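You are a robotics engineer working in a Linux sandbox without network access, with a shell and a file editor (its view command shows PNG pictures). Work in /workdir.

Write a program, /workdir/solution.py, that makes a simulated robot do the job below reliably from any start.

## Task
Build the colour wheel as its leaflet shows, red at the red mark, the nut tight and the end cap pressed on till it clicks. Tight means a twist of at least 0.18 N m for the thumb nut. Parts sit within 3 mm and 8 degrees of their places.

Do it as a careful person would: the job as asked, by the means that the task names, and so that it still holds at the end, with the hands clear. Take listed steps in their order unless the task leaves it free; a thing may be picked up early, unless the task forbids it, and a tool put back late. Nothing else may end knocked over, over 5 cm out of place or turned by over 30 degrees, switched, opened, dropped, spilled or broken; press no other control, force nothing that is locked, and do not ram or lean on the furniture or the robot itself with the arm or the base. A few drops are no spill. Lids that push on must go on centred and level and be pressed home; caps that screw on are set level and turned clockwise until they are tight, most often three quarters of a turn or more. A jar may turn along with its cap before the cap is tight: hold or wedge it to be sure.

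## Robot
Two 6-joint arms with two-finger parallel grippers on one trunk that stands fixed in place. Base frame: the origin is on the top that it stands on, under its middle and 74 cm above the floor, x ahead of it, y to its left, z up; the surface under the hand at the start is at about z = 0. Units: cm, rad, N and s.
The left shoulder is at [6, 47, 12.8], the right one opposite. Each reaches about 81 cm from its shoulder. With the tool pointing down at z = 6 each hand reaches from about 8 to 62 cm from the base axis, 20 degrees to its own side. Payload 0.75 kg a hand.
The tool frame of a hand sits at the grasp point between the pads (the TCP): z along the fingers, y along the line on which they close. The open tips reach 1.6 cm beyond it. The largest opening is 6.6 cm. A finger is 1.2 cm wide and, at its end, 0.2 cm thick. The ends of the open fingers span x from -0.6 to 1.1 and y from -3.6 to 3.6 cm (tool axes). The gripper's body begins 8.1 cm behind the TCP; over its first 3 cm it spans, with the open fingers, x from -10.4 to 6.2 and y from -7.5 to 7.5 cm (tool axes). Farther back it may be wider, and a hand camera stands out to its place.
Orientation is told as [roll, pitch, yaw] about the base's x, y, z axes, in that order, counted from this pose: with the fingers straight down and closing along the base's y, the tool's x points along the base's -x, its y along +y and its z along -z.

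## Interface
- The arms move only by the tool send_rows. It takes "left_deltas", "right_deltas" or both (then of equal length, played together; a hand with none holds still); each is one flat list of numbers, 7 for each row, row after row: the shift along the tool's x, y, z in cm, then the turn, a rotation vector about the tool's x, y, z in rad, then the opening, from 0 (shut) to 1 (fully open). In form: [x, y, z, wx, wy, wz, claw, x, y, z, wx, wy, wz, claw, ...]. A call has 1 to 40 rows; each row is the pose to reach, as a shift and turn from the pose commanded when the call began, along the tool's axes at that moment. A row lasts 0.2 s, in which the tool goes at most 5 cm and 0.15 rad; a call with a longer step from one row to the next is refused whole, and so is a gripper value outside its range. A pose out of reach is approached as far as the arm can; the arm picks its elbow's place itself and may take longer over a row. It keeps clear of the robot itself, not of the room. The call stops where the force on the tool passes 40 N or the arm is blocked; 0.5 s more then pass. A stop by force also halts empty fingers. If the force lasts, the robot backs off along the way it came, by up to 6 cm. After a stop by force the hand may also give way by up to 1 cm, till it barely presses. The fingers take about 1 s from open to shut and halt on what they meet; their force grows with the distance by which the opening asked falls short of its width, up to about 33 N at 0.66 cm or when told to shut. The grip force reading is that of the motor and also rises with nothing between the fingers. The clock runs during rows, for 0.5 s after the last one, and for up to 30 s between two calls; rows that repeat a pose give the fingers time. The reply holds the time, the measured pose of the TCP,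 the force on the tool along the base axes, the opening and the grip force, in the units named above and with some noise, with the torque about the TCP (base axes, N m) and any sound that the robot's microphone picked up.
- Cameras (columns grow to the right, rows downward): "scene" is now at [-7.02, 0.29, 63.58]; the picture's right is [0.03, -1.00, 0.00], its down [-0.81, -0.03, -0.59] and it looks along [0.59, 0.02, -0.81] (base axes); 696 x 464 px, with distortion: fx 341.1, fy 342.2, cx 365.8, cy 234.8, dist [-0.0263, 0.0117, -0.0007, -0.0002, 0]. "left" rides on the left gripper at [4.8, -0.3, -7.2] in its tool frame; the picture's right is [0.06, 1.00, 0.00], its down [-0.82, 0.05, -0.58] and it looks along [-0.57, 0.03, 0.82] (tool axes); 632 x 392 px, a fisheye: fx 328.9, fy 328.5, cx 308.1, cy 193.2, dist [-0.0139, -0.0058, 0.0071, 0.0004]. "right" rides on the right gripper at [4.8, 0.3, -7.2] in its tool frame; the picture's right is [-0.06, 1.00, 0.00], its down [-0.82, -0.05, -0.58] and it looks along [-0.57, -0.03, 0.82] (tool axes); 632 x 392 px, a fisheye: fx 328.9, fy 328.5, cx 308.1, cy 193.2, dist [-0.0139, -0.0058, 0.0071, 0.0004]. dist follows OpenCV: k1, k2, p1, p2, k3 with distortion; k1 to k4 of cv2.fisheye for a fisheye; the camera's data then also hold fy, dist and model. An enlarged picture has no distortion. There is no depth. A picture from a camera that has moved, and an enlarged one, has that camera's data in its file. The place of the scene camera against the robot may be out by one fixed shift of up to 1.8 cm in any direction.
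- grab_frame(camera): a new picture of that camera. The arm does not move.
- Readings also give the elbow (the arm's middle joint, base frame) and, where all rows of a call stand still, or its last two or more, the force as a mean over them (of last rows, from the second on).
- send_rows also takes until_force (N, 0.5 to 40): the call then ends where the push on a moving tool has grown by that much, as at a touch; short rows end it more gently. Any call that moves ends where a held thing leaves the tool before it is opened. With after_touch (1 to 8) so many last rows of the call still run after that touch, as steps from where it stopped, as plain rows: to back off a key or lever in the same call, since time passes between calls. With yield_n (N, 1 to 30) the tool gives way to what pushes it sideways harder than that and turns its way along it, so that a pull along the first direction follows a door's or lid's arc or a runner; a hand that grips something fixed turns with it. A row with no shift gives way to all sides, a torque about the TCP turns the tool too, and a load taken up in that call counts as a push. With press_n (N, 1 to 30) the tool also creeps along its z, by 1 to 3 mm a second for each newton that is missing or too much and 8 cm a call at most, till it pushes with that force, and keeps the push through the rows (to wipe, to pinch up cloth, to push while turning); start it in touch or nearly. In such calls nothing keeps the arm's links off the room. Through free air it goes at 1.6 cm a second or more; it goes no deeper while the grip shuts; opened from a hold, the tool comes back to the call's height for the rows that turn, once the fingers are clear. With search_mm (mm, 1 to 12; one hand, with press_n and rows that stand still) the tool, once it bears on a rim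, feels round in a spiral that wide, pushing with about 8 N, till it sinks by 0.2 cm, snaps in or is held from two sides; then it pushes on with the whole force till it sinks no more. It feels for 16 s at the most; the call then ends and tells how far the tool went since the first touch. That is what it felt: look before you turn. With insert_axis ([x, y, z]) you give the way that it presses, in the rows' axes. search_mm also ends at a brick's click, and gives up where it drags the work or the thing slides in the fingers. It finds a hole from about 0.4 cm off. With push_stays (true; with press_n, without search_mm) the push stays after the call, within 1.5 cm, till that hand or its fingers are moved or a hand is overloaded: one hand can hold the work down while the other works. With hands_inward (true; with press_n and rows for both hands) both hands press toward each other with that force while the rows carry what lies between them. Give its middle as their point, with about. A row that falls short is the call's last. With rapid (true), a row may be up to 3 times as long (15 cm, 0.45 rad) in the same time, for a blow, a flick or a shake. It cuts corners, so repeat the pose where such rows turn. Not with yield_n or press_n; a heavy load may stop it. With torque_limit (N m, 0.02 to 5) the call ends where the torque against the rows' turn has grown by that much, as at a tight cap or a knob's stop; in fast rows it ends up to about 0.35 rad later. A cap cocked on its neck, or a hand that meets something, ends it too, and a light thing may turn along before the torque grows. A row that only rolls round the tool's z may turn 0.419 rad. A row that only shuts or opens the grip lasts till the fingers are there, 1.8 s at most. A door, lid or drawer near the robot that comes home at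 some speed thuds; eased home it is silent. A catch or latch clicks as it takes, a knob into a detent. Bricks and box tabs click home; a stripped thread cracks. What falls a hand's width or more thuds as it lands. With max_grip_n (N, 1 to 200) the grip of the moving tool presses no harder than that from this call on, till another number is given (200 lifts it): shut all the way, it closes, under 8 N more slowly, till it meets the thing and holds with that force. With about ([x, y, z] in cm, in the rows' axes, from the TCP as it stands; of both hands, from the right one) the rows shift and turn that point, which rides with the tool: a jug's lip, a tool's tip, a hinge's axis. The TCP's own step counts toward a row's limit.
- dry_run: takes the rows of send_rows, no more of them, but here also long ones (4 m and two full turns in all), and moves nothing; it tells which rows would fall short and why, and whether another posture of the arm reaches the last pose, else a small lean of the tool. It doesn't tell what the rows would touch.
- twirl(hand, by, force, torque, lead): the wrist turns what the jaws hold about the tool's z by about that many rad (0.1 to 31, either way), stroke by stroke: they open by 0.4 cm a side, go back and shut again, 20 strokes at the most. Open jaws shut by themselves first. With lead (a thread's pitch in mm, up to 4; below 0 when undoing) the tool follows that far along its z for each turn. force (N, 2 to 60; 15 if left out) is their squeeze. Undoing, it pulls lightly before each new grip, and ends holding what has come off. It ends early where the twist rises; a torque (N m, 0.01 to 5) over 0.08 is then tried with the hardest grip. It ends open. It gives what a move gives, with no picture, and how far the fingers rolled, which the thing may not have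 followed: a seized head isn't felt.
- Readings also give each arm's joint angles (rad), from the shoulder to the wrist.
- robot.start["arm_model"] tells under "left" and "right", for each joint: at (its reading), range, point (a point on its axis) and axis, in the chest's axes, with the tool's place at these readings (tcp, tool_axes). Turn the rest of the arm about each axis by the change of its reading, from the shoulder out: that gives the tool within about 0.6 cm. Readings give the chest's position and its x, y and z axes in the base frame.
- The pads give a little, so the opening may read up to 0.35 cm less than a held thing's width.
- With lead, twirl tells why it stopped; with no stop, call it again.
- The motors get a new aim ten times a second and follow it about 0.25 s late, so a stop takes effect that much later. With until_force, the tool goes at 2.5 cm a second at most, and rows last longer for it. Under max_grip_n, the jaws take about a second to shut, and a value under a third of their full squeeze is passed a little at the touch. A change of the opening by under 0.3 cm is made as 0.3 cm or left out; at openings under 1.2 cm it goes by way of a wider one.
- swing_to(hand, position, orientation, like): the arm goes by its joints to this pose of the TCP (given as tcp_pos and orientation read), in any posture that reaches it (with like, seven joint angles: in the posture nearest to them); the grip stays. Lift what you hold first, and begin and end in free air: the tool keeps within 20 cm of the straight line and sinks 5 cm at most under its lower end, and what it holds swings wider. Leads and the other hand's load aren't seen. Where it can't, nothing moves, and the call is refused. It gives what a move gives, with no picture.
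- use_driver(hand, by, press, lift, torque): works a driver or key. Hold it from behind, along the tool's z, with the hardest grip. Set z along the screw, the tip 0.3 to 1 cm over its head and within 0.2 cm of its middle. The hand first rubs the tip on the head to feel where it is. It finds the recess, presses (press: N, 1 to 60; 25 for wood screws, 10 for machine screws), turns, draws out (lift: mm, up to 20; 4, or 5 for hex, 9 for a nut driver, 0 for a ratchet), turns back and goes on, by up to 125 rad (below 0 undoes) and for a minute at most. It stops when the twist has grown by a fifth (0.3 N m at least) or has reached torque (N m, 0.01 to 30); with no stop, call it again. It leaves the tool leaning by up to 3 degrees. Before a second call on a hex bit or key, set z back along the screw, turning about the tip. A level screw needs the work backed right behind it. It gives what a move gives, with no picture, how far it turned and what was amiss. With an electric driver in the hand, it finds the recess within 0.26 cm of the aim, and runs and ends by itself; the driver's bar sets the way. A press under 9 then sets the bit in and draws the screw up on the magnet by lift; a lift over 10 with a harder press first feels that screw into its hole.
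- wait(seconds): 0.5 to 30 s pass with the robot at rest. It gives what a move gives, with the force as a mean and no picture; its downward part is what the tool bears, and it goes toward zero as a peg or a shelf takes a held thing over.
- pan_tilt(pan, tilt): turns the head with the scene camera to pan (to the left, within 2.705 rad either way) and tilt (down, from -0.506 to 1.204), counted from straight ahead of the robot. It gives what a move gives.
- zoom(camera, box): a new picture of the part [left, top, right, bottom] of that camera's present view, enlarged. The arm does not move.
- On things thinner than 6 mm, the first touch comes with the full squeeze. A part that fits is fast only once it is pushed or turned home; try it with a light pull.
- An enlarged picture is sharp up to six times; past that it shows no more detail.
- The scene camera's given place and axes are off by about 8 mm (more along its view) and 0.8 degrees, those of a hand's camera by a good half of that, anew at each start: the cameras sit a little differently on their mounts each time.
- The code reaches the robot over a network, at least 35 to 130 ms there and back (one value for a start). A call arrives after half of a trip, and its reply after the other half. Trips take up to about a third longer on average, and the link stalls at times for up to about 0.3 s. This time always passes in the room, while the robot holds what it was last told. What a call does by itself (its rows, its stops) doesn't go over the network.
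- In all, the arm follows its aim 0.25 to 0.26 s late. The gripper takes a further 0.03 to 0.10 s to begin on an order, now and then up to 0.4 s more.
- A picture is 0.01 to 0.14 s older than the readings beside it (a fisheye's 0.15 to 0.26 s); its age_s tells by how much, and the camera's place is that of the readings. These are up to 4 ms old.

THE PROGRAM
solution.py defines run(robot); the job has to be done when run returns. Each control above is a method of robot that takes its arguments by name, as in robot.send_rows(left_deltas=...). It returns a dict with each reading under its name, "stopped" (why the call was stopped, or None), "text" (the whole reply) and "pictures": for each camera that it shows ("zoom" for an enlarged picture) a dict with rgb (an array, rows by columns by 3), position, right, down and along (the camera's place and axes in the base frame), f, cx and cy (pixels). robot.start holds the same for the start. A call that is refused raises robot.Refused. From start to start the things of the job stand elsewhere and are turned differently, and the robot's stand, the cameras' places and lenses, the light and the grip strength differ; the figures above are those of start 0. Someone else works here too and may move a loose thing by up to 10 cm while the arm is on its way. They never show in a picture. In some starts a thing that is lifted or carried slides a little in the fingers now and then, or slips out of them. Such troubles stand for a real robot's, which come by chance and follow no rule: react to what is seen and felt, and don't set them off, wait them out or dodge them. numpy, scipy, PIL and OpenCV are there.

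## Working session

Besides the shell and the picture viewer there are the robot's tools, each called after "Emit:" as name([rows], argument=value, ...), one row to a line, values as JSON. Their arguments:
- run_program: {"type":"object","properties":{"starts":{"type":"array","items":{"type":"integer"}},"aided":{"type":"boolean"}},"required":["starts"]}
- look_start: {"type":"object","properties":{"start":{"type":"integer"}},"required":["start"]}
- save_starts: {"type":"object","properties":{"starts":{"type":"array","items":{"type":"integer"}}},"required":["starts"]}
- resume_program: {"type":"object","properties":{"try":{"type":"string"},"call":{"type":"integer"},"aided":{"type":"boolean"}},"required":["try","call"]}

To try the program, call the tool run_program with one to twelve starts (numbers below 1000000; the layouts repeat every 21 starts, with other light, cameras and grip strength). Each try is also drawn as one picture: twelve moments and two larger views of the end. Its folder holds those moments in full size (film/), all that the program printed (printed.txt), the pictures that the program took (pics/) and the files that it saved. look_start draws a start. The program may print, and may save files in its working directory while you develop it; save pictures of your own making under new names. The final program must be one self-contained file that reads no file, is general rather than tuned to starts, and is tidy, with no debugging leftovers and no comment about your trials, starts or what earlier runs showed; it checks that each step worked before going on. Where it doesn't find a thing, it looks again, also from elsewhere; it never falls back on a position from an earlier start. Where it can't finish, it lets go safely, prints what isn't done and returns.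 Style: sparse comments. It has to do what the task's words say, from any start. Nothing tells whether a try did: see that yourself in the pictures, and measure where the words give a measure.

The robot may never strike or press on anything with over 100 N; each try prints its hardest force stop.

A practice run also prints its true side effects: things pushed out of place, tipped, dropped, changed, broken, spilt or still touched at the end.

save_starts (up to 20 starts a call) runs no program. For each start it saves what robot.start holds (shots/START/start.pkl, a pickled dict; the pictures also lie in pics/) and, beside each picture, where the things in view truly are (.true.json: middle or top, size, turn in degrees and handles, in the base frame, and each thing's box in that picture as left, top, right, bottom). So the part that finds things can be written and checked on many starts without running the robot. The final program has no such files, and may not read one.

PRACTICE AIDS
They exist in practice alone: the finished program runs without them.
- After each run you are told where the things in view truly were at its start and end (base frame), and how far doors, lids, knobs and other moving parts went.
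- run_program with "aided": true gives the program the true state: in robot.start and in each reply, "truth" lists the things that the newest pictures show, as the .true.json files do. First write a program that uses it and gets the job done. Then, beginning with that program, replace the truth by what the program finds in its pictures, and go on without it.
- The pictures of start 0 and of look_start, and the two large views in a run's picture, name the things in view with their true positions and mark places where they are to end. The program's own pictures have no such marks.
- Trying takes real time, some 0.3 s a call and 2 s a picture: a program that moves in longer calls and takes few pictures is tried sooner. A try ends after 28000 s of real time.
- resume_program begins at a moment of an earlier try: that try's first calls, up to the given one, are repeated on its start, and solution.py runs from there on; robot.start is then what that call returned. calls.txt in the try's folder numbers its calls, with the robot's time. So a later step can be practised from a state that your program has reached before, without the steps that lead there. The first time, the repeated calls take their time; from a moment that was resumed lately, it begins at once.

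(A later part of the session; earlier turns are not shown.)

```bash
cd /workdir/dev; sed -n 1,380p src/f_build.py
```

```text
# ---------------------------------------------------------------- the job

RELAY, CRUISE, THREAD, TWIST = 7, 3.3, 6.2, 0.18
OVER_POST = POST_TOP + TIP + 1
NUT_GRIP, NUT_BEAR = 2.0, 6


class Builder:
    def __init__(self, robot):
        self.robot, self.setback = robot, (Trouble, robot.Refused, np.linalg.LinAlgError)
        self.arms = [Arm(robot, side) for side in ("right", "left")]
        self.parts, self.placed = leaflet(), []
        self.wheel, self.wheel_lost = np.eye(4), False
        self.lens = self.base = self.white = self.table = None
        self.active = self.held = self.grip = self.hold = self.aim = self.twist = None

    # -------- looking

    def overview(self):
        view = View(self.robot.grab_frame(camera="scene")["pictures"]["scene"])
        self.lens = view
        if self.base is not None:
            view.pose, view.white = self.base @ view.stated, self.white
        return view

    def close_up(self, centre, half):
        """An enlarged scene picture of a patch of the table."""
        corners = [(centre[0] + sx * half[0], centre[1] + sy * half[1], BOARD) for sx in (-1, 1) for sy in (-1, 1)]
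        uv = np.clip(self.lens.project(apply(inv(self.base @ self.lens.stated), corners)), 0, self.lens.size - 1)
        view = View(self.robot.zoom(camera="scene", box=[int(x) for x in (*uv.min(0), *uv.max(0))])["pictures"]["zoom"])
        view.pose, view.white = self.base @ view.stated, self.white
        return view

    def set_frame(self):
        """Finds the bare wheel and ties the working frame to it. Returns a picture of the table."""
        self.base, self.wheel = None, np.eye(4)
        for pan, tilt in ((0, 1.08), (0.3, 1.0), (-0.3, 1.0)):
            self.robot.pan_tilt(pan=pan, tilt=tilt)
            view = self.overview()
            T, share, _ = find_wheel(view, inv(view.stated) @ pose(33, 0, -TABLE), 15)
            if share > 0.5:
                break
        else:
            raise Trouble("the wheel's base was not found")
        self.base = inv(view.stated @ T)
        near = self.close_up((0, 0), (13, 13))
        T, _, _ = near.fit_wheel(inv(near.pose), [], (1, 1, 1, 0.05, 0.05, 0.05), (8, 4, 3, 2))
        self.base, self.white = inv(near.stated @ T), bare_face(near, T)
        view.pose, view.white = self.base @ view.stated, self.white
        for arm in self.arms:
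            arm.base = self.base
        return view

    def follow_wheel(self):
        """Looks for the wheel from the head. True if it has been moved."""
        view = self.overview()
        T, share, _ = find_wheel(view, inv(view.pose) @ self.wheel, 13, self.fitted())
        note("follow", unpose(view.pose @ T), share)
        if share < 0.4:
            raise Trouble("the wheel's base was not found")
        found = pose(*(view.pose @ T)[:2, 3], rz=yaw_of(view.pose @ T))
        moved, self.wheel_lost = apart(found, self.wheel, 2) > 0.7, False
        if moved:
            self.wheel = found
        return moved

    def find(self, views, part, enough):
        blocks = [(shape, self.wheel @ seat) for shape, seat in self.fitted() if shape.spin > PI]
        self.table.surface = self.table.heights([(WHEEL, self.wheel), *blocks], 0, self.table.floor)
        fit, T = locate(views, part, self.table)
        note("found", part.name, fit, None if T is None else unpose(T))
        return T if fit > enough else None

    def survey(self, parts, views):
        """Looks for parts on the table, where nothing else is known to be."""
        def mask(shape, T):
            for view, *_ in views:
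                view.cover(shape, inv(view.pose) @ T, HIDDEN, margin=2)

        for shape, T in self.things():
            mask(shape, T)
        for part in parts:
            for T in part.missed:
                if sum(apart(T, other, 2) < 3 for other in part.missed) > 1:
                    mask(part.shape, T)
            part.lies = self.find(views, part, 0.35)
            if part.lies is not None:
                mask(part.shape, part.lies)

    def whole_table(self):
        return [(self.close_up((x, y), (18, 21)), (x, y), (14, 17), BOARD) for x in (-18, 9) for y in (-31, 2, 35)]

    def calibrate(self, arm):
        """Looks at the wheel from several sides to learn how the arm and its camera really sit."""
        x, y, _ = apply(arm.base, arm.shoulder)
        sightings, fingers = [], []
        for side, distance, height, turn, lean, roll in ((0, 11, 15, 0, 0, 0), (-0.7, 9, 12, -1.3, 0.1, 0.2),
                                                         (0.7, 9, 12, 1.3, 0.1, -0.2), (0, 7, 12, 0, 0.25, 0),
                                                         (0, 19, 7, 0, 0.05, 0), (0, 12, 11, 0, -0.25, 0)):
            toward = pose(rz=np.arctan2(y, x))
            goal = toward @ pose(*polar(distance, side, height), rz=turn + PI) @ pose(rx=roll, ry=-lean) @ DOWN
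            while arm.posture(goal)[0] < 1:
                goal[:3, 3] += 0.5 * toward[:3, 0]
            arm.swing(goal)
            view = arm.look()
            if sightings:
                T, share, _ = view.fit_wheel(inv(view.pose), [], (1, 1, 1, 0.05, 0.05, 0.05), (40, 20, 10, 5, 3, 2))
            if not sightings or share < 0.6:
                T, share, _ = find_wheel(view, inv(view.pose), 7)
            if share < 0.5:
                continue
            if not sightings:
                arm.base, arm.white = inv(view.pose @ T) @ arm.base, bare_face(view, T)
            sightings.append((arm.q, inv(arm.mount) @ view.mount @ T))
            errors = arm.calibrate(sightings)
            if len(sightings) > 3:
                rows = finger_edges(arm.width)
                T, share, _ = view.fit(inv(view.mount), lambda T: (rows, 0 * view.levels),
                                       (0.15, 0.15, 0.15, 1e-4, 1e-4, 1e-4), (14, 7, 4, 2), faint=0.1)
                if share > 0.7:
                    fingers.append(inv(T)[:3, 3])
        if len(sightings) < 4:
            raise Trouble(f"the {arm.side} hand's camera did not find the wheel")
        errors = arm.calibrate(sightings, np.median(fingers, 0) if fingers else None)
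        note("calib", arm.side, errors, unpose(inv(arm.base)), np.degrees(arm.offsets), unpose(arm.mount @ inv(arm.stated_mount)), len(fingers))

    def sight_wheel(self, view, *new):
        guess = inv(view.pose) @ self.wheel
        for spread, spans in ((0.2, (10, 5, 3, 2)), (1.0, (45, 22, 11, 5, 3, 2))):
            sigma = (spread, spread, 0.15, 0.004, 0.004, spread / 10)
            T, share, count = view.fit_wheel(guess, self.fitted(*new), sigma, spans)
            note("wheel", unpose(view.pose @ T), share, count)
            if share > 0.5 and count > 40:
                self.wheel = view.pose @ T
                return
        self.wheel_lost = True
        raise Trouble("the wheel's base is not where it was")

    def sight_on_wheel(self, view, part):
        """The pose of a part if a picture shows it at its seat or on the post, else None."""
        shape, wheel, levels = part.shape, inv(view.pose) @ self.wheel, np.zeros_like(view.levels)
        for other in sorted(self.placed, key=lambda other: other.top):
            if other is not part and other.top >= part.top:
                view.cover(other.shape, wheel @ other.seat, 1 + 10 * (other.top - part.top), levels)
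        if shape is not CAP:
            view.cover(disc(POST_RADIUS, POST_TOP, foot=part.top), wheel, 100, levels, margin=2)
        view.levels = np.maximum(view.levels, levels)
        guesses, sigma = [part.seat], (0.15, 0.15, 0.2, 0.03, 0.03, 0.08)
        if shape in (NUT, CAP):
            guesses, sigma = [part.seat, raised(part.seat, 0.6)], (0.3 if shape is NUT else 0.1,) * 2 + (0.3, 0.02, 0.02, 0.02)
        elif shape is POINTER:
            guesses = [part.seat @ pose(rz=turn) for turn in sorted(np.arange(-7, 8) * 0.21, key=abs)]
        best = 0.4, None
        for guess in guesses:
            T, share, _ = view.fit_shape(shape, wheel @ guess, sigma, (24, 12, 6, 3, 2))
            note("on wheel", part.name, unpose(inv(wheel @ part.seat) @ T), share, colour_match(view, part, T))
            best = max(best, (share * colour_match(view, part, T) ** 0.5, view.pose @ T), key=lambda fit: fit[0])
            if best[0] > 0.75:
                break
        return best[1]

    def on_post(self, T):
        x, y, z = (inv(self.wheel) @ T)[:3, 3]
        return np.hypot(x, y) < 0.8 and z < POST_TOP - 0.2

    def arrived(self, part):
        """Whether a part was last seen at its seat or, if it needs more than setting down, on the post."""
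        if part.lies is None or part.shape in (NUT, CAP):
            return part.lies is not None and self.on_post(part.lies)
        seat = self.wheel @ part.seat
        off = unpose(inv(seat) @ nearest_turn(part.shape, part.lies, seat))
        return norm(off[:2]) < 0.3 and abs(off[2]) < 0.55 and norm(off[3:]) < 0.11

    # -------- getting about

    def fitted(self, *new):
        return [(part.shape, part.seat) for part in (*self.placed, *new)]

    def things(self, without=None):
        things = [(WHEEL, self.wheel), (POST, self.wheel)] + [(shape, self.wheel @ seat) for shape, seat in self.fitted()]
        things += self.table.robot
        return things + [(part.shape, part.lies) for part in self.parts if part.lies is not None and part is not without]

    def obstacles(self, without, margins=(0.25, 1.0)):
        return [self.table.heights(self.things(without), margin) for margin in margins]

    def park(self, arm):
        goal = arm.base @ pose(28, arm.shoulder[1], 24) @ DOWN
        if self.active is arm:
            self.travel(arm, goal)
        else:
            arm.swing(goal)

    def use(self, arm):
        if self.active not in (None, arm):
            self.park(self.active)
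        self.active = arm

    def go_over(self, place, z):
        """Brings the handier arm upright over a place, with open jaws."""
        grip, heights = grips(NUT)[0], self.obstacles(None)
        place = pose(*place[:2], z - grip.tool[2, 3])[None]
        ways = [(*self.effort(arm, grip, place, 0.5, heights), arm) for arm in self.arms]
        _, turned, arm = min(ways, key=lambda way: way[0][0] - 0.5 * (way[2] is self.active))
        self.use(arm)
        arm.claw, self.aim = 1.0, turned[0] @ grip.tool
        self.travel(arm, self.aim)
        return arm

    def waypoints(self, arm, goal):
        """Joint positions: the present one, the goal's, and others over them and round the wheel."""
        start, middle = arm.tool, arm.tool_at((arm.q + arm.need(goal)) / 2)
        stops = []
        for end, rise, pull in itertools.product((start, goal), (0, 1.5, 3, 5, 8, 11), (0, 4)):
            inward = apply(arm.base, arm.shoulder)[:2] - end[:2, 3]
            stops += [pose(*inward * pull / norm(inward), rise) @ end] * (rise + pull > 0)
        for T, (radius, z), angle in itertools.product((middle, goal), ((8, 8), (14, 7.5)), np.arange(8) * PI / 4):
            stops.append(frame(T[:3, :3].T, apply(self.wheel, polar(radius, angle, z))))
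        return [arm.q, arm.need(goal)] + [q for q in map(arm.joints, stops) if q is not None]

    def travel(self, arm, goal):
        """Takes the hand, with what it holds, to a goal by a short way that leaves room."""
        points = [BODY] + [finger_hull(side, width)[::2].reshape(-1, 3)
                           for side in (-1, 1) for width in (arm.width, arm.width if self.held else FULL_OPEN)]
        if self.held:
            points += [apply(self.hold, share * self.held.shape.outline) for share in (0.5, 1)]
        points, joints = np.vstack(points), self.waypoints(arm, goal)
        margins = (0, 0.5, 1, 1.5, 2)
        maps = list(zip(margins, self.obstacles(self.held, margins)))
        stops = np.array([arm.tool_at(q) for q in joints])

        def room(poses):
            cloud = apply(poses, points)
            return np.max([np.minimum(margin, self.table.clearance(heights, cloud)) for margin, heights in maps], 0)

        def risk(a, b):
            count = int(1.5 * apart(stops[a], stops[b])) + 2
            poses = np.array([arm.tool_at(q) for q in np.linspace(joints[a], joints[b], count)])
            away = apart(poses[:, None], stops[:2], 2)
            lack = np.minimum((at_ends + 0.3 * away).min(1), 2) - room(poses)
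            low = np.minimum(CRUISE - apply(poses, points)[..., 2].min(1), away.min(1) - 1.5)
            return 40 * max(lack.max() - 0.2, 0) ** 2 + 20 * max(lack.max() - 0.2, 0) + 5 * max(low.max(), 0)

        at_ends, checked = room(stops[:2]), {}
        cost = apart(stops[:, None], stops) + 2
        for _ in range(8):
            while True:
                before, way = dijkstra(cost, indices=0, return_predecessors=True)[1], [1]
                while way[0]:
                    way.insert(0, before[way[0]])
                legs = list(zip(way, way[1:]))
                if all(leg in checked for leg in legs):
                    break
                for leg in set(legs) - set(checked):
                    checked[leg] = risk(*leg)
                    cost[leg] += checked[leg]
            note("way", [int(i) for i in way], [round(checked[leg]) for leg in legs], len(checked))
            if max(checked[leg] for leg in legs) > 110:
                break
            if arm.allows(*stops[way[1:]]):
                return arm.swing(*stops[way[1:]])
            cost[way[:-1], way[1:]] += 25
        raise Trouble(f"the {arm.side} hand has no free way")

    # -------- planning

    def effort(self, arm, grip, places, rise, heights, fingers=True):
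        """How awkward it is to hold a shape at each of some places and to lift it, and its best turn there."""
        turned = places[:, None] @ grip.turns
        T = turned @ grip.tool
        cost = (arm.strain(T) + arm.strain(raised(T, rise))) / 2
        T = T[cost < np.inf]
        room, berth = self.table.clearance(heights[1], apply(T, BODY)), arm.berth(T, grip.opening)
        extra = np.where((room > 0.3) & (berth > -0.8), 2 / (0.2 + abs(room)) + 3 * np.maximum(0, 2 - berth) ** 2, np.inf)
        if fingers:
            tips = np.vstack([finger_hull(side, grip.opening)[:12:2].reshape(-1, 3) for side in (-1, 1)])
            extra += 20 * np.maximum(0, -self.table.clearance(heights[0], apply(T, tips)))
        cost[cost < np.inf] += extra
        return cost.min(1), turned[np.arange(len(places)), cost.argmin(1)]

    def plans(self, part):
        """Ways to go on with a part, the easiest first: to its seat, to a free spot, or with a push."""
        shape, heights = part.shape, self.obstacles(part)
        over = shape.height + 1 if shape.spin > PI else POST_TOP + 1 - part.seat[2, 3]
        ways = list(itertools.product(self.arms, grips(shape)))
        puts = {way: self.effort(*way, (self.wheel @ part.seat)[None], over, heights, False)
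                for way in ways if not way[1].rough}
        puts = {way: (put + way[1].unfit, target) for way, (put, target) in puts.items()}
        takes = {way: self.effort(*way, part.lies[None], 4, heights) for way in puts}
        found = [(way[1].cost + takes[way][0][0] + put[0], *way, takes[way][1][0], inv(self.wheel) @ target[0], self.fit)
                 for way, (put, target) in puts.items()]
        if min(plan[0] for plan in found) > 14:
            takes = {way: self.effort(*way, part.lies[None], 4, heights) for way in ways}
            easiest = sorted(ways, key=lambda way: way[1].cost + takes[way][0][0])[:10]
            spots = self.spots(shape, heights[1])
            stops = {way: self.effort(*way, spots, 4, heights) for way in {*easiest, *puts}}
            onward = np.min([way[1].cost + stops[way][0] + put for way, (put, _) in puts.items()], 0)
            onward = RELAY + np.minimum(onward, RELAY + np.min(
                [way[1].cost + stops[way][0] + (stops[way][0] + onward).min() for way in puts], 0))
            for way in easiest:
                total = way[1].cost + takes[way][0][0] + stops[way][0] + onward
                found.append((total.min(), *way, takes[way][1][0], stops[way][1][total.argmin()], self.set_down))
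            if min(plan[0] for plan in found) > onward.min() + 14 and not self.on_post(part.lies):
                found += [(cost + onward.min() + RELAY, *rest) for cost, *rest in self.shoves(part, ways, heights)]
        return sorted((plan for plan in found if plan[0] < np.inf), key=lambda plan: plan[0])

    def shoves(self, part, ways, heights):
        """Plans that shove a part to where it is easier to take, allowing for a turn that is not foreseen."""
        shape = part.shape
        results = np.array([[part.lies @ result @ pose(rz=a) for a in (0, -0.25, 0.25)] for *_, result in strokes(shape)])
        later = np.min([way[1].cost + self.effort(*way, results.reshape(-1, 4, 4), 4, heights)[0] for way in ways], 0)
        later, results = np.minimum(later, 45).reshape(-1, 3).mean(1), results[:, 0]
        later += 0.7 * (norm((results - self.wheel)[:, :2, 3], axis=1) - norm((part.lies - self.wheel)[:2, 3]))
        later += 20 * np.maximum(0, -0.3 - self.table.clearance(heights[0], apply(results, shape.outline)))
        for i in later.argsort()[:30]:
            for yaw, lean in itertools.product(np.arange(8) * PI / 4, (0, 0.25, -0.25, 0.45, -0.45, -0.6)):
                push = Push(shape, *strokes(shape)[i], yaw, lean)
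                for arm in self.arms:
                    effort = self.effort(arm, push, np.array([part.lies, part.lies @ push.shift]), 4, heights)[0].max()
                    yield push.cost + effort + later[i], arm, push, part.lies, results[i], None

    def spots(self, shape, heights):
        """Poses in which a shape would lie flat and free."""
        centres = np.array(list(itertools.product(np.arange(-20, 12, 2.0), np.arange(-26, 32, 3.0), [0])))
        under = self.table.at(heights, centres[:, None] + polar(
            np.linspace(0, shape.size - 0.3, 5)[:, None], np.arange(24) * PI / 12).reshape(-1, 3))
        centres[:, 2] = self.table.at(self.table.floor, centres)
        return np.array([pose(*centre, rz=yaw) for centre in centres[(under == centres[:, 2:]).all(1)]
                         for yaw in np.arange(0, max(shape.spin, 0.01), PI / 8)])

    def choose(self, part):
        """The easiest plan that the arm can begin without meeting the robot itself."""
        for _ in range(12):
            plans = self.plans(part)
            if not plans:
                break
            cost, arm, grip, source, target, then = plans[0]
            self.use(arm)
            arm.claw, self.aim = 1.0, source @ grip.tool
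            if arm.berth(self.aim, FULL_OPEN) < 2:
                arm.jaws(grip.opening)
            if arm.allows(raised(self.aim, 4), self.aim):
                note("plan", part.name, cost, arm.side, unpose(grip.tool @ DOWN), unpose(source), unpose(target), then and then.__name__, arm.berth(self.aim, grip.opening))
                return grip, source, target, then
            note("refused", unpose(grip.tool @ DOWN), arm.side, arm.berth(self.aim, grip.opening))
            arm.setbacks.append((self.aim, 30))
        part.missed.append(part.lies)
        part.lies = None
        raise Trouble(f"no hand can bring the {part.name} to its place")

    # -------- picking up

    def approach(self, part, grip, source):
        """Looks at a part from ever nearer and lowers the fingers beside it. False if the plan has to be made anew."""
        arm, shape = self.active, part.shape
        self.travel(arm, raised(source @ grip.tool, 4))
        view = arm.look()
        foot = BOARD if norm((source - self.wheel)[:2, 3]) > RIM + 2 else source[2, 3]
        part.lies = (self.sight_on_wheel(view, part) if self.on_post(source)
                     else self.find([(view, source[:2, 3], (3, 3), foot)], part, 0.48))
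        if part.lies is None:
            part.missed.append(source)
            raise Trouble(f"the {part.name} is not where it was")
        part.lies = nearest_turn(shape, part.lies, source)
        goal = part.lies @ grip.tool
        if self.arrived(part) or apart(source, part.lies) > 3 or any(arm.joints(raised(goal, z)) is None for z in (0, 3)):
            return False
        if arm.berth(goal, arm.width) < 2 and not arm.allows(goal):
            return False
        if not arm.glide(raised(goal, shape.depth + 0.8), 1.0):
            raise Trouble(f"the hand was stopped over the {part.name}")
        view = arm.look()
        T, share, _ = view.fit_shape(shape, inv(view.pose) @ part.lies, (0.2, 0.2, 0.08, 0.02, 0.02, 0.04), (12, 6, 3, 2))
        note("close", unpose(view.pose @ T), share, colour_match(view, part, T))
        if share * colour_match(view, part, T) ** 0.5 < 0.35:
            raise Trouble(f"the {part.name} was lost from sight")
        part.lies = nearest_turn(shape, view.pose @ T, source)
        goal = part.lies @ grip.tool
        arm.jaws(grip.opening)
        arm.settle(raised(goal, shape.depth + 0.6), 0.15, 0.4, tries=2)
```

```bash
cd /workdir/dev; sed -n 380,760p src/f_build.py
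```

```text
        arm.settle(raised(goal, shape.depth + 0.6), 0.15, 0.4, tries=2)
        arm.glide(raised(goal, 0.25), 0.4)
        for _ in range(3):
            if 0.06 < -arm.miss(goal)[2] < 0.9 or arm.miss(goal)[2] > 0.25:
                arm.glide(goal)
        note("at grip", unpose(inv(goal) @ arm.tool))
        if abs(arm.miss(goal)[2]) > 0.35:
            raise Trouble(f"the fingers did not get down beside the {part.name}")
        return True

    def shove(self, part, push):
        arm, lies = self.active, part.lies
        part.lies = lies @ push.result
        arm.glide(lies @ push.shift @ push.tool, 0.3)
        arm.glide(lies @ pose(*0.8 * push.shift[:3, 3]) @ push.tool)
        arm.rise(3)

    def take(self, part, grip):
        arm = self.active
        hold = inv(arm.tool) @ part.lies
        arm.jaws(0)
        note("width", arm.width, arm.reply[arm.side + "_grip_force"])
        if not holds(arm, grip):
            part.lies = None
            raise Trouble(f"the {part.name} was not gripped")
        hold[1, 3] = inv(grip.tool)[1, 3]
        self.held, self.grip, self.hold, part.lies = part, grip, hold, None
        self.lift()

    def lift(self):
        on_post = self.on_post(self.active.tool @ self.hold)
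        self.active.rise(POST_TOP + 1 - self.height if on_post else 2)

    # -------- putting down

    def inspect(self, view):
        """Measures how the part sits in the hand, and masks it in the picture. True if the hold is still good."""
        arm, part, grip = self.active, self.held, self.grip
        if not holds(arm, grip):
            raise Trouble(f"the {part.name} slipped out")
        guess = inv(view.mount) @ self.hold
        sigma = (0.3, 0.3, 0.2, 0.08, 0.08, 0.08) if grip.rough else (0.3, 0.05, 0.15, 0.02, 0.05, 0.03)
        T, share, count = view.fit_shape(part.shape, guess, sigma, (16, 8, 4, 3, 2))
        if share < 0.7:
            wide = view.fit_shape(part.shape, guess, np.maximum(sigma, (0.7, 0.1, 0.5, 0, 0.25, 0)), (60, 30, 15, 8, 4, 3, 2))
            T, share, count = max((T, share, count), wide, key=lambda fit: fit[1])
        note("hold", unpose(inv(guess) @ T), share, count)
        if share < 0.45:
            return False
        view.cover(part.shape, T, HIDDEN, margin=3)
        self.hold = view.mount @ T @ pose(rz=0 if part.shape.spin else -yaw_of(inv(guess) @ T))
        slid = unpose(grip.tool @ self.hold)
        return abs(slid[0]) < 0.8 and -0.45 < slid[2] < 0.5 and norm(slid[3:]) < 0.15

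    def let_go(self, clearance, rise):
        arm = self.active
        arm.jaws(self.held.shape.width + clearance)
        arm.rise(rise)
        if arm.squeeze > 8:
            raise Trouble(f"the {self.held.name} stuck in the fingers")
        self.held = None

    def set_down(self, spot):
        arm, part = self.active, self.held
        self.travel(arm, raised(spot, 2.5) @ self.grip.tool)
        self.inspect(arm.look())
        goal = spot @ inv(self.hold)
        if arm.joints(raised(goal, 2)) is None:
            goal = spot @ self.grip.tool
            goal = raised(goal, spot[2, 3] - apply(goal @ self.hold, part.shape.outline)[:, 2].min())
        arm.glide(raised(goal, 0.5))
        arm.glide(raised(goal, -0.2), 0.2, free=False)
        part.lies = at_height(arm.tool @ self.hold, spot[2, 3])
        note("set down", unpose(inv(spot) @ arm.tool @ self.hold))
        self.let_go(1.2, 3)

    def put_aside(self):
        heights = self.obstacles(self.held)
        cost, spots = self.effort(self.active, self.grip, self.spots(self.held.shape, heights[1]), 4, heights)
        self.set_down(spots[(cost + 0.1 * norm((spots - self.active.tool)[:, :2, 3], axis=1)).argmin()])

    def over(self, seat, z, out=0.0):
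        """The tool's pose that holds the part at a height z over the wheel, and out from its seat."""
        return self.wheel @ at_height(seat, z) @ pose(y=out) @ inv(self.hold)

    @property
    def height(self):
        return (inv(self.wheel) @ self.active.tool @ self.hold)[2, 3]

    def lower(self, z):
        self.active.glide(raised(self.active.tool, z - self.height), 0.15, free=False)

    def take_aim(self, seat, z, out=0.0):
        """Brings the part over its seat and looks at both."""
        arm = self.active
        for _ in range(3):
            if norm(arm.miss(self.over(seat, z, out))[:2]) > 1:
                self.travel(arm, self.over(seat, z, out))
            else:
                arm.glide(self.over(seat, z, out))
            view = arm.look()
            if not self.inspect(view):
                raise Trouble(f"the {self.held.name} slid in the fingers")
            self.sight_wheel(view)
            if norm(arm.miss(self.over(seat, z, out))) < 1:
                return
        raise Trouble(f"the {self.held.name} did not get over its place")

    def fit_block(self, seat):
        """Lowers a block between its neighbours, a little outward where there is room, and then onto its pegs."""
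        arm, shape = self.active, self.held.shape
        between = 1.3 if shape is COLOUR_BLOCK else 1.8
        for _ in range(4):
            self.take_aim(seat, shape.height + 0.9, 0.3)
            arm.glide(self.over(seat, shape.height + 0.4, 0.3), 0.3)
            arm.settle(self.over(seat, shape.height + 0.4, 0.3), 0.15, 0.25, self.hold[:3, 3], 3)
            note("over", self.off(seat))
            arm.glide(self.over(seat, between + 0.1, 0.3), 0.3)
            note("between", self.off(seat))
            if self.height > between + 0.6:
                continue
            arm.glide(self.over(seat, between), 0.15)
            arm.settle(self.over(seat, between), 0.08, 0.25, self.hold[:3, 3], 4)
            note("aimed", self.off(seat))
            self.lower(0.3)
            note("in", self.off(seat))
            if PEG_TOP - 0.3 < self.height < PEG_TOP:
                arm.bear(5)
            if self.height > PEG_TOP - 0.3:
                arm.search(6, 3)
                note("searched", self.off(seat))
            if 0.05 < self.height <= PEG_TOP - 0.3:
                self.lower(-0.25)
                note("down", self.off(seat))
            if self.height < 0.25:
                return self.let_go(0.4, 3 if shape is COLOUR_BLOCK else POST_TOP - 1)
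            arm.rise(shape.height + 0.6 - self.height)
        raise Trouble(f"the {self.held.name} did not go onto its pegs")

    def thread(self, seat):
        """Starts the held part on the post."""
        arm = self.active
        for _ in range(4):
            self.take_aim(seat, POST_TOP + 1)
            arm.glide(self.over(seat, POST_TOP + 0.35), 0.3)
            arm.settle(self.over(seat, POST_TOP + 0.35), 0.08, 0.25, self.hold[:3, 3], 4)
            note("aimed", self.off(seat))
            self.lower(POST_TOP - 0.8)
            note("in", self.off(seat), arm.reply[arm.side + "_ft_force"])
            sunk = self.height < POST_TOP - 0.35 or arm.search(4, 4)
            note("searched", self.off(seat), arm.reply[arm.side + "_ft_force"])
            if sunk and self.height < POST_TOP - 0.35 and norm((inv(self.wheel) @ arm.tool @ self.hold)[:2, 3]) < 0.9:
                return
            arm.rise(POST_TOP + 1 - self.height)
        raise Trouble(f"the {self.held.name} did not go onto the post")

    def slide_down(self, seat, z):
        arm = self.active
        self.wheel[:2, 3] = (arm.tool @ self.hold)[:2, 3]
        for _ in range(7):
            if self.height > z + 0.12:
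                arm.glide(self.over(seat, max(self.height - 2.5, z - 0.25)), 0.3, free=self.height > z + 2.5)
                note("slid", self.off(seat), arm.reply[arm.side + "_ft_force"])

    def fit(self, seat):
        """Sets the held part on its seat, lets go and looks where it is."""
        arm, part = self.active, self.held
        self.aim = self.wheel @ seat @ self.grip.tool
        if part.shape.spin > PI:
            self.fit_block(seat)
        else:
            self.thread(seat)
            self.slide_down(seat, {NUT: THREAD, CAP: seat[2, 3] + 0.3}.get(part.shape, seat[2, 3]))
            self.let_go(1.0, OVER_POST - arm.tool[2, 3])
        view = arm.look()
        self.sight_wheel(view, part)
        part.lies = self.sight_on_wheel(view, part)

    def grip_nut(self, nut, roll):
        """Takes the nut anew, with the wrist rolled back."""
        arm = self.active
        arm.jaws(NUT.width + 1.4)
        arm.roll(roll, 0.4)
        nut.lies = self.sight_on_wheel(arm.look(), nut)
        if nut.lies is None:
            raise Trouble("the thumb nut was not seen on the post")
        self.wheel[:2, 3] = nut.lies[:2, 3]
        goal = pose(*nut.lies[:3, 3], rz=yaw_of(arm.tool @ DOWN)) @ pose(z=NUT_GRIP) @ DOWN
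        if norm(arm.miss(goal)) > 1:
            arm.glide(raised(goal, 0.2))
        arm.settle(goal, 0.15, 0.25, (0, 0, 1), 4)
        arm.jaws(0)
        if abs(arm.width - NUT.width + 0.15) > 0.35:
            raise Trouble("the thumb nut was not gripped")

    def tighten(self, nut):
        """Screws the nut down stroke by stroke, bearing on it so that the wheel's base does not turn along."""
        arm, idle = self.go_over(self.wheel[:2, 3], OVER_POST), [0.1]
        for _ in range(14):
            self.grip_nut(nut, -ROLL)
            arm.bear(NUT_BEAR)
            note("bear", arm.reply[arm.side + "_ft_force"], unpose(inv(self.wheel) @ arm.tool @ DOWN))
            if arm.roll(ROLL, 0.2, torque_limit=0.06):
                idle.append(arm.twist)
                note("stroke", arm.twist, arm.width, arm.reply[arm.side + "_ft_force"], apply(inv(self.wheel) @ arm.tool, (0, 0, 0)))
                arm.ease()
                continue
            self.grip_nut(nut, min(arm.rolled, 1.5))
            arm.bear(NUT_BEAR)
            twists = []
            while len(twists) < 14 and max(twists, default=0) < TWIST + 0.12:
                arm.roll(arm.rolled + 0.08, 0.03)
                twists.append(arm.twist - np.median(idle))
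            note("tight", np.array(twists), nut.lies[2, 3], np.array(idle))
            arm.ease()
            twist = np.mean(sorted(twists)[-2:])
            if twist > TWIST + 0.03 and (nut.lies - self.wheel @ nut.seat)[2, 3] < 0.25:
                self.twist = twist
                arm.jaws(NUT.width + 1.4)
                return arm.rise(OVER_POST - arm.tool[2, 3])
        raise Trouble("the thumb nut did not get tight")

    def press(self, cap):
        """Presses the cap home with the shut fingertips."""
        arm = self.go_over(self.wheel[:2, 3], OVER_POST + 0.7)
        view = arm.look()
        self.sight_wheel(view, cap)
        cap.lies = self.sight_on_wheel(view, cap)
        if cap.lies is None:
            raise Trouble("the end cap was not seen on the post")
        arm.jaws(0)
        top = self.wheel @ cap.seat @ pose(z=CAP_TOP, rz=yaw_of(inv(self.wheel) @ arm.tool @ DOWN)) @ DOWN @ pose(-PAD_X, 0, -TIP)
        arm.settle(raised(top, 0.9), 0.1, 0.25, (PAD_X, 0, TIP), 4)
        arm.glide(raised(arm.tool, arm.miss(top)[2]), 0.2, free=False)
        for force in (12, 19, 26, 33):
            if force == 12 or not self.clicked():
                arm.bear(force)
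                note("pressed", unpose(inv(top) @ arm.tool), arm.reply[arm.side + "_ft_force"], arm.width)
        arm.ease()
        arm.rise(1.5)
        arm.jaws(FULL_OPEN)
        cap.lies = self.sight_on_wheel(arm.look(), cap)
        if cap.lies is None or not self.clicked():
            raise Trouble("the end cap did not click")

    def clicked(self):
        return any(arm.snapped for arm in self.arms)

    def off(self, seat):
        return unpose(inv(self.wheel @ at_height(seat, 0)) @ self.active.tool @ self.hold)

    # -------- step by step

    def seek(self, part):
        """Looks for a part on the table and on the wheel, from the head and then with the hands."""
        if self.active:
            self.park(self.active)
        self.follow_wheel()
        centre = self.wheel[:2, 3]
        self.survey([part], self.whole_table())
        if part.lies is None:
            view = self.go_over(centre, OVER_POST + 1).look()
            self.sight_wheel(view)
            part.lies = self.sight_on_wheel(view, part)
        if part.lies is None:
            self.park(self.active)
            part.lies = self.find([(self.close_up(centre, (16, 16)), centre, (12, 12), PEG_TOP)], part, 0.35)
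        for x, y in ((-6, -20), (8, -30), (-6, 25), (8, 35)):
            if part.lies is None:
                self.survey([part], [(self.go_over((x, y), 13).look(), (x, y), (16, 16), BOARD)])
        if part.lies is None:
            part.missed = []
            raise Trouble(f"the {part.name} was not found")

    def attempt(self, part):
        if part.lies is None:
            self.seek(part)
        if not self.arrived(part):
            grip, source, target, then = self.choose(part)
            if self.approach(part, grip, source):
                if then:
                    self.take(part, grip)
                    then(target)
                else:
                    self.shove(part, grip)
        if self.arrived(part):
            if part.shape is NUT:
                self.tighten(part)
            elif part.shape is CAP:
                self.press(part)
            part.lies = None
            self.placed.append(part)

    def recover(self):
        """Gets the hand free and empty after a step went wrong."""
        arm = self.active
        if self.held:
            arm.jaws(0)
        if self.held and holds(arm, self.grip):
            self.lift()
        else:
            self.held = None
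            arm.jaws(max(arm.width + 0.5, arm.claw * FULL_OPEN) if arm.claw else arm.width + 1.2)
            arm.rise(OVER_POST - arm.tool[2, 3])
        if self.wheel_lost:
            arm.rise(OVER_POST + 3 - arm.tool[2, 3])
            self.park(arm)
            self.follow_wheel()
        if self.held:
            self.put_aside()

    def assemble(self, part):
        troubled = False
        for arm in self.arms:
            arm.setbacks, arm.snapped = [], False
        for _ in range(16):
            try:
                if troubled and self.active:
                    self.recover()
                troubled, self.aim = False, None
                self.attempt(part)
            except self.setback as trouble:
                print(f"Trying again: {trouble}")
                note("TROUBLE", trouble)
                troubled = True
                if self.aim is not None:
                    self.active.setbacks.append((self.aim, 3))
            if part in self.placed:
                return
        raise Trouble(f"the {part.name} could not be fitted")

    def prepare(self):
        """Calibrates both arms on the wheel, anew if it is moved meanwhile, and finds the parts."""
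        for _ in range(3):
            try:
                for arm in self.arms:
                    self.park(arm)
                view = self.set_frame()
                for arm in self.arms:
                    self.calibrate(arm)
                    self.park(arm)
                if not self.follow_wheel():
                    self.table = Table(view, self.arms[0].base, [arm.shoulder for arm in self.arms])
                    return self.survey(self.parts, self.whole_table())
            except Trouble as trouble:
                print(f"Trying again: {trouble}")
        raise Trouble("the arms could not be calibrated")

    def withdraw(self):
        """Sets down what is still held and takes the hand clear."""
        for step in (self.recover, self.recover, lambda: self.park(self.active)) if self.active else ():
            try:
                step()
            except self.setback as trouble:
                print(f"While withdrawing: {trouble}")


def holds(arm, grip):
    return abs(arm.width - grip.shape.width + 0.1) < 0.4


def nearest_turn(shape, T, like):
    """The same pose of a symmetric shape, turned as nearly like another as can be."""
    turn = wrap(yaw_of(like) - yaw_of(T))
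    return T @ pose(rz=shape.spin * round(turn / shape.spin) if shape.spin else turn)
```

```bash
cd /workdir/dev; cat src/a_geom.py src/b_shapes.py src/b_zparts.py
```

```text
"""Builds the colour wheel. Lengths are in cm, angles in rad.

The working frame is the wheel's: origin at the foot of the post, x toward the red mark, z up.
"""
import functools
import itertools
import time

import cv2
import numpy as np
from numpy.linalg import inv, norm
from scipy.ndimage import gaussian_filter1d, maximum_filter1d
from scipy.optimize import least_squares
from scipy.sparse.csgraph import dijkstra
from scipy.spatial.transform import Rotation

PI = np.pi
BOARD, TABLE = -1.8, -2.7
RIM, POST_TOP, POST_RADIUS, PEG_TOP, CAP_TOP = 10.72, 8.3, 0.4, 1.0, 1.5
TIP, PAD_X, FULL_OPEN = 1.6, 0.3, 6.6
DOWN = np.diag([-1.0, 1.0, -1.0, 1.0])


class Trouble(Exception):
    """A step did not work out."""


# ---------------------------------------------------------------- geometry

def pose(x=0.0, y=0.0, z=0.0, rx=0.0, ry=0.0, rz=0.0):
    T = np.eye(4)
    T[:3, :3] = cv2.Rodrigues(np.array([rx, ry, rz], float))[0]
    T[:3, 3] = x, y, z
    return T


def unpose(T):
    return np.r_[T[:3, 3], Rotation.from_matrix(T[:3, :3]).as_rotvec()]


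def frame(axes, origin):
    T = np.eye(4)
    T[:3, :3] = Rotation.from_matrix(np.array(axes, float).T).as_matrix()
    T[:3, 3] = origin
    return T


def apply(T, points):
    if T.ndim > 2:
        return points @ T[..., :3, :3].swapaxes(-1, -2) + T[..., None, :3, 3]
    return np.asarray(points) @ T[:3, :3].T + T[:3, 3]


def polar(r, angle, z=0.0):
    r, angle, z = np.broadcast_arrays(r, angle, z)
    return np.stack([r * np.cos(angle), r * np.sin(angle), z], -1).astype(float)


def yaw_of(T):
    return np.arctan2(T[1, 0] - T[0, 1], T[0, 0] + T[1, 1])


def tilt_of(T):
    return np.arccos(np.clip(T[2, 2], -1, 1))


def wrap(angle):
    return (angle + PI) % (2 * PI) - PI


def apart(A, B, axes=3):
    """How far poses are apart, with their turn counted as a length."""
    return norm((A - B)[..., :axes, 3], axis=-1) + 4 * norm((A - B)[..., :3, :3], axis=(-2, -1))


def raised(T, height):
    return pose(z=height) @ T


def at_height(T, z):
    return raised(T, z - T[2, 3])


def line(a, b, spacing):
    count = max(2, round(norm(np.subtract(b, a)) / spacing))
    return np.linspace(a, b, count + 1)[:-1]


def arc(radius, start, end, spacing):
    count = max(12, round(abs(end - start) * radius / spacing))
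    return polar(radius, np.linspace(start, end, count + 1)[:-1])


# ---------------------------------------------------------------- shapes

STEP, LINE, DOUBLE_LINE = 0, 1, 2


def edges(points, tangents, kind=STEP, level=0.0, weight=1.0):
    """Rows of x, y, z, tangent, kind, the level above which things hide the edge, and weight."""
    rows = np.empty((len(points), 9))
    rows[:, :3], rows[:, 3:6], rows[:, 6:] = points, tangents, (kind, level, weight)
    return rows


def ring(radius, count, centre=(0, 0, 0), **more):
    angle = np.arange(count) * 2 * PI / count
    return edges(polar(radius, angle) + centre, polar(1, angle + PI / 2), **more)


def moved(T, rows):
    return np.c_[apply(T, rows[:, :3]), rows[:, 3:6] @ T[:3, :3].T, rows[:, 6:]]


class Shape:
    """An outline with round holes, extruded from z = foot to z = height and gripped across y."""

    def __init__(self, outline, height, width, depth, holes=(), bore=0.0, foot=0.0, spin=0.0):
        self.outline, self.height, self.width, self.depth, self.foot = outline, height, width, depth, foot
        self.holes = np.array([(x, y, height) for x, y in holes]).reshape(-1, 3)
        self.bore, self.spin, self.faint = bore, spin, 0.05
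        self.size = norm(outline, axis=1).max()
        self.turns = np.array([pose(rz=a) for a in np.arange(0, 2 * PI - 0.01, spin or PI / 12)])

    def edges(self, view, T, level=1.0, weight=1.0):
        """The edges that a camera sees when the shape lies at T in its frame."""
        eye = inv(T)[:3, 3]
        chord = np.roll(self.outline, -1, 0) - self.outline
        along = chord / norm(chord, axis=1, keepdims=True)
        middle = self.outline + chord / 2
        facing = ((eye - middle) * np.cross(along, (0, 0, 1))).sum(1) > 0
        top, foot = middle + (0, 0, self.height), middle + (0, 0, self.foot)
        uv, normal = view.normals(T, top, along)
        apart = abs(((view.project(apply(T, foot)) - uv) * normal).sum(1)) > 5
        rows = [edges(top, along, STEP, level, weight)[~facing | apart],
                edges(foot, along, STEP, level - 0.5, weight)[facing]]
        convex = np.cross(np.roll(along, 1, 0), along)[:, 2] > 0
        for corner in self.outline[convex & (facing != np.roll(facing, 1))]:
            side = line((0, 0, self.foot), (0, 0, self.height), 0.25)[1:]
            rows.append(edges(corner + side, (0, 0, 1), STEP, level, weight))
        rows += [ring(self.bore, 16, hole, level=level, weight=weight) for hole in self.holes]
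        return np.vstack(rows)


def sector(inner, outer, half, height, depth, hole, gap):
    """A block of a ring; its y axis points away from the wheel's middle."""
    a, b = half - gap / outer, half - gap / inner
    outline = np.vstack([arc(outer, -a, a, 0.25), line(polar(outer, a), polar(inner, b), 0.25),
                         arc(inner, b, -b, 0.25), line(polar(inner, -b), polar(outer, -a), 0.25)])
    radius = (inner + outer) / 2
    shape = Shape(apply(pose(y=-radius, rz=PI / 2), outline), height, outer - inner, depth,
                  [(side * hole[1], hole[0] - radius) for side in (-1, 1)], 0.34, spin=2 * PI)
    shape.radius = radius
    return shape


def disc(radius, height, depth=0.0, bore=0.0, foot=0.0):
    outline = polar(radius, np.arange(48) * 2 * PI / 48)
    return Shape(outline, height, 2 * radius, depth, [(0, 0)] if bore else [], bore, foot)


def needle(half, shoulder, width, height, depth, bore):
    corners = [(half, 0, 0), (shoulder, width / 2, 0), (-shoulder, width / 2, 0)]
    corners = np.vstack([corners, np.negative(corners)])
    outline = np.vstack([line(a, b, 0.3) for a, b in zip(corners, np.roll(corners, -1, 0))])
    return Shape(outline, height, width, depth, [(0, 0)], bore, spin=PI)


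COLOUR_BLOCK = sector(5.5, 9.39, PI / 8, 1.5, 1.15, (7.265, 1.6), 0.07)
SHADE_BLOCK = sector(2.23, 5.29, PI / 4, 2.7, 1.0, (3.48, 1.4), 0.07)
HUB = disc(1.75, 3.8, 1.0, 0.45)
HUB.faint = 0.025
POINTER = needle(7.8, 5.8, 1.8, 0.8, 0.62, 0.45)
COLLAR = disc(1.1, 0.8, 0.62, 0.45)
NUT = disc(1.5, 1.4, 1.0, 0.425, foot=0.5)
CAP = disc(0.745, 1.15, 0.8)
WHEEL = disc(RIM, PEG_TOP)
MOUNT, SHOULDER, FOOT = disc(11.2, 1.0), disc(7.0, 9.0), disc(5.6, 1.0)
POST = disc(POST_RADIUS, POST_TOP - 0.1)


def wheel_print():
    rows = [ring(2.19, 24, kind=LINE), ring(5.32, 60, kind=DOUBLE_LINE), ring(9.3, 100, kind=LINE), ring(RIM, 100)]
    for count, inner, outer in ((8, 5.7, 9.1), (4, 2.5, 5.1)):
        for angle in (np.arange(count) + 0.5) * 2 * PI / count:
            rows.append(edges(line(polar(inner, angle), polar(outer, angle), 0.3), polar(1, angle), LINE))
    for angle in (-MARK, MARK):
        rows.append(edges(line(polar(9.6, angle), polar(10.6, angle), 0.15), polar(1, angle)))
    return np.vstack(rows)


@functools.cache
def finger_hull(side, width):
    """Four corners at each of many sections through a finger, in the tool's frame."""
    section = [(0.55, 0.0, 0.2, TIP), (2.3, 0.4, 2.3, -3.7), (2.8, 0.5, 2.6, -5.6)]
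    rings = [[(PAD_X + sx * x, side * (width / 2 + y), z) for sx in (-1, 1) for y in (near, far)]
             for x, near, far, z in section]
    return np.vstack([np.linspace(a, b, 12) for a, b in zip(rings, rings[1:])])


def finger_edges(width):
    rows = []
    for side in (-1, 1):
        corner = np.array([-0.18, side * width / 2, TIP])
        for way in ((0.9, 0, 0), (-0.8, side * 0.215, -2.5)):
            rows.append(edges(np.linspace(corner, corner + way, 14)[1:], way / norm(way)))
    return np.vstack(rows)


def gripper_body():
    """Points on the outside of the gripper's body and its camera, in the tool's frame."""
    boxes = [((-10.4, -7.5, -11.1), (6.2, 7.5, -8.1)), ((2.5, -2.5, -9.0), (7.5, 2.5, -6.3))]
    return np.array([point for low, high in boxes for point in itertools.product(
        *(np.linspace(a, b, int((b - a) / 2) + 2) for a, b in zip(low, high)))])


MARK = np.radians(21.0)
PRINT = wheel_print()
BODY = gripper_body()
SHUT_TIPS = np.vstack([np.linspace(*finger_hull(side, 0)[[0, 11]], 60).reshape(-1, 3) for side in (-1, 1)])
PALM = np.array([(x, side * y, z) for x, y, z in ((6.6, 1.5, -11.9), (0, 8, -8.9), (-4, 7, -10.3)) for side in (-1, 1)])


# ---------------------------------------------------------------- parts and grips

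LEANS = (0, 0.2, -0.2, 0.35, -0.35, 0.45, -0.45, 0.55, -0.55, -0.62)


class Grip:
    """A way to hold a shape: the tool's pose in the shape's frame.

    The rough ones only serve to bring a part from an awkward place to a better one.
    """

    def __init__(self, shape, flip, lean, roll, along):
        self.shape, self.opening, self.turns = shape, shape.width + 1.2, shape.turns
        self.cost = lean_cost(lean) + 40 * abs(roll) + 8 * abs(along)
        self.rough = any((roll, along, abs(lean) > 0.4))
        self.unfit = 15 * (lean != 0 and shape is SHADE_BLOCK)
        depth = shape.depth - abs(roll) * shape.width / 2
        beyond = (depth / 2 - 0.5 * abs(np.sin(lean))) / np.cos(lean)
        at = pose(y=-shape.radius) @ pose(rz=along) @ pose(y=shape.radius) if along else np.eye(4)
        self.tool = (at @ pose(z=shape.height - depth / 2, rz=flip) @ pose(rx=roll) @ pose(ry=lean) @ DOWN
                     @ pose(-PAD_X, 0, beyond - TIP))


class Push:
    """A way to shove a shape with the shut fingertips: where the tool begins and how it shifts."""
    GAP = 0.9

    def __init__(self, shape, point, way, result, yaw, lean):
        self.result, self.opening, self.turns = result, 0.0, np.eye(4)[None]
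        self.cost = lean_cost(lean) + 0.3 * norm(way)
        tool = pose(rz=yaw) @ pose(ry=lean) @ DOWN
        x, y, z = apply(tool, SHUT_TIPS).T
        low, inner = z < z.min() + max(shape.height - 0.7, 0.3), np.sign(np.cross(point, way)[2])
        back = pose(-x[low].max() - self.GAP, -inner * (inner * y[low]).max(), 0.4 - z.min())
        self.tool = pose(*point, rz=np.arctan2(way[1], way[0])) @ back @ tool
        self.shift = pose(*way * (1 + self.GAP / norm(way)))


def lean_cost(lean):
    return 8 * abs(lean) + 12 * lean ** 2


@functools.cache
def grips(shape):
    flips = (0, PI) if shape.spin > PI else (0,)
    alongs = (0, 0.22, -0.22) if shape is COLOUR_BLOCK else (0,)
    rolls = [roll for roll in (0, 0.1, -0.1, 0.18, -0.18) if abs(roll) * shape.width < shape.depth - 0.4]
    return [Grip(shape, *how) for how in itertools.product(flips, LEANS, rolls, alongs)]


@functools.cache
def strokes(shape):
    """Where and how far a fingertip may shove a shape without slipping, and where the shape then ends."""
    chord = np.roll(shape.outline, -1, 0) - shape.outline
    inward = np.cross((0, 0, 1), chord / norm(chord, axis=1, keepdims=True))
    smooth = np.flatnonzero((np.roll(inward, 2, 0) * np.roll(inward, -3, 0)).sum(1) > 0.7)
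    found = []
    for i, slant in itertools.product(smooth[::len(smooth) // 14], (-0.4, 0, 0.4)):
        step, result = apply(pose(rz=slant), 0.25 * inward[i]), np.eye(4)
        lever = np.cross((0, 0, 1), shape.outline[i])
        for count in range(1, 25):
            local = step @ result[:3, :3]
            if local @ inward[i] < 0.75 * norm(step):
                break
            turn = lever @ local / (0.45 * shape.size ** 2 + lever @ lever)
            result = result @ pose(*(local - turn * lever), rz=turn)
            if count in (10, 16, 24):
                found.append((shape.outline[i], count * step, result))
    return found


class Part:
    def __init__(self, name, shape, colour, seat):
        self.name, self.shape, self.colour, self.seat = name, shape, colour, seat
        self.top = seat[2, 3] + shape.height
        self.lies, self.missed = None, []


def leaflet():
    """The parts in the order of the leaflet, with their colours (see tones) and their seats."""
    colours = dict(red=(-0.69, 0.86, 0.04), orange=(-0.74, 0.53, -0.87), yellow=(-0.2, 0.1, -0.85),
                   green=(-0.52, -0.46, -0.54), teal=(-0.67, -0.96, 0.07), blue=(-0.47, -0.31, 0.58),
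                   purple=(-0.72, 0.39, 0.8), pink=(-0.03, 0.52, 0.37))
    shades = dict(white=(0.22, -0.03, 0.07), grey=(-0.49, -0.04, 0.07), black=(-1.05, -0.01, 0.08),
                  brown=(-0.86, 0.31, -0.21))
    parts = []
    for shape, names in ((COLOUR_BLOCK, colours), (SHADE_BLOCK, shades)):
        for k, (name, colour) in enumerate(names.items()):
            seat = pose(rz=-2 * PI * k / len(names)) @ pose(shape.radius, rz=-PI / 2)
            parts.append(Part(name + " block", shape, colour, seat))
    z = 0.0
    for name, shape, colour in (("hub", HUB, (-0.2, 0.15, -0.24)), ("pointer", POINTER, (-1.08, -0.02, 0.06)),
                                ("collar", COLLAR, (-0.3, 0.0, 0.03)), ("thumb nut", NUT, (-0.82, 0.21, -0.9))):
        parts.append(Part(name, shape, colour, pose(z=z)))
        z += shape.height
    return parts + [Part("end cap", CAP, (-1.2, -0.01, 0.06), pose(z=POST_TOP + 0.5 - CAP_TOP))]
```

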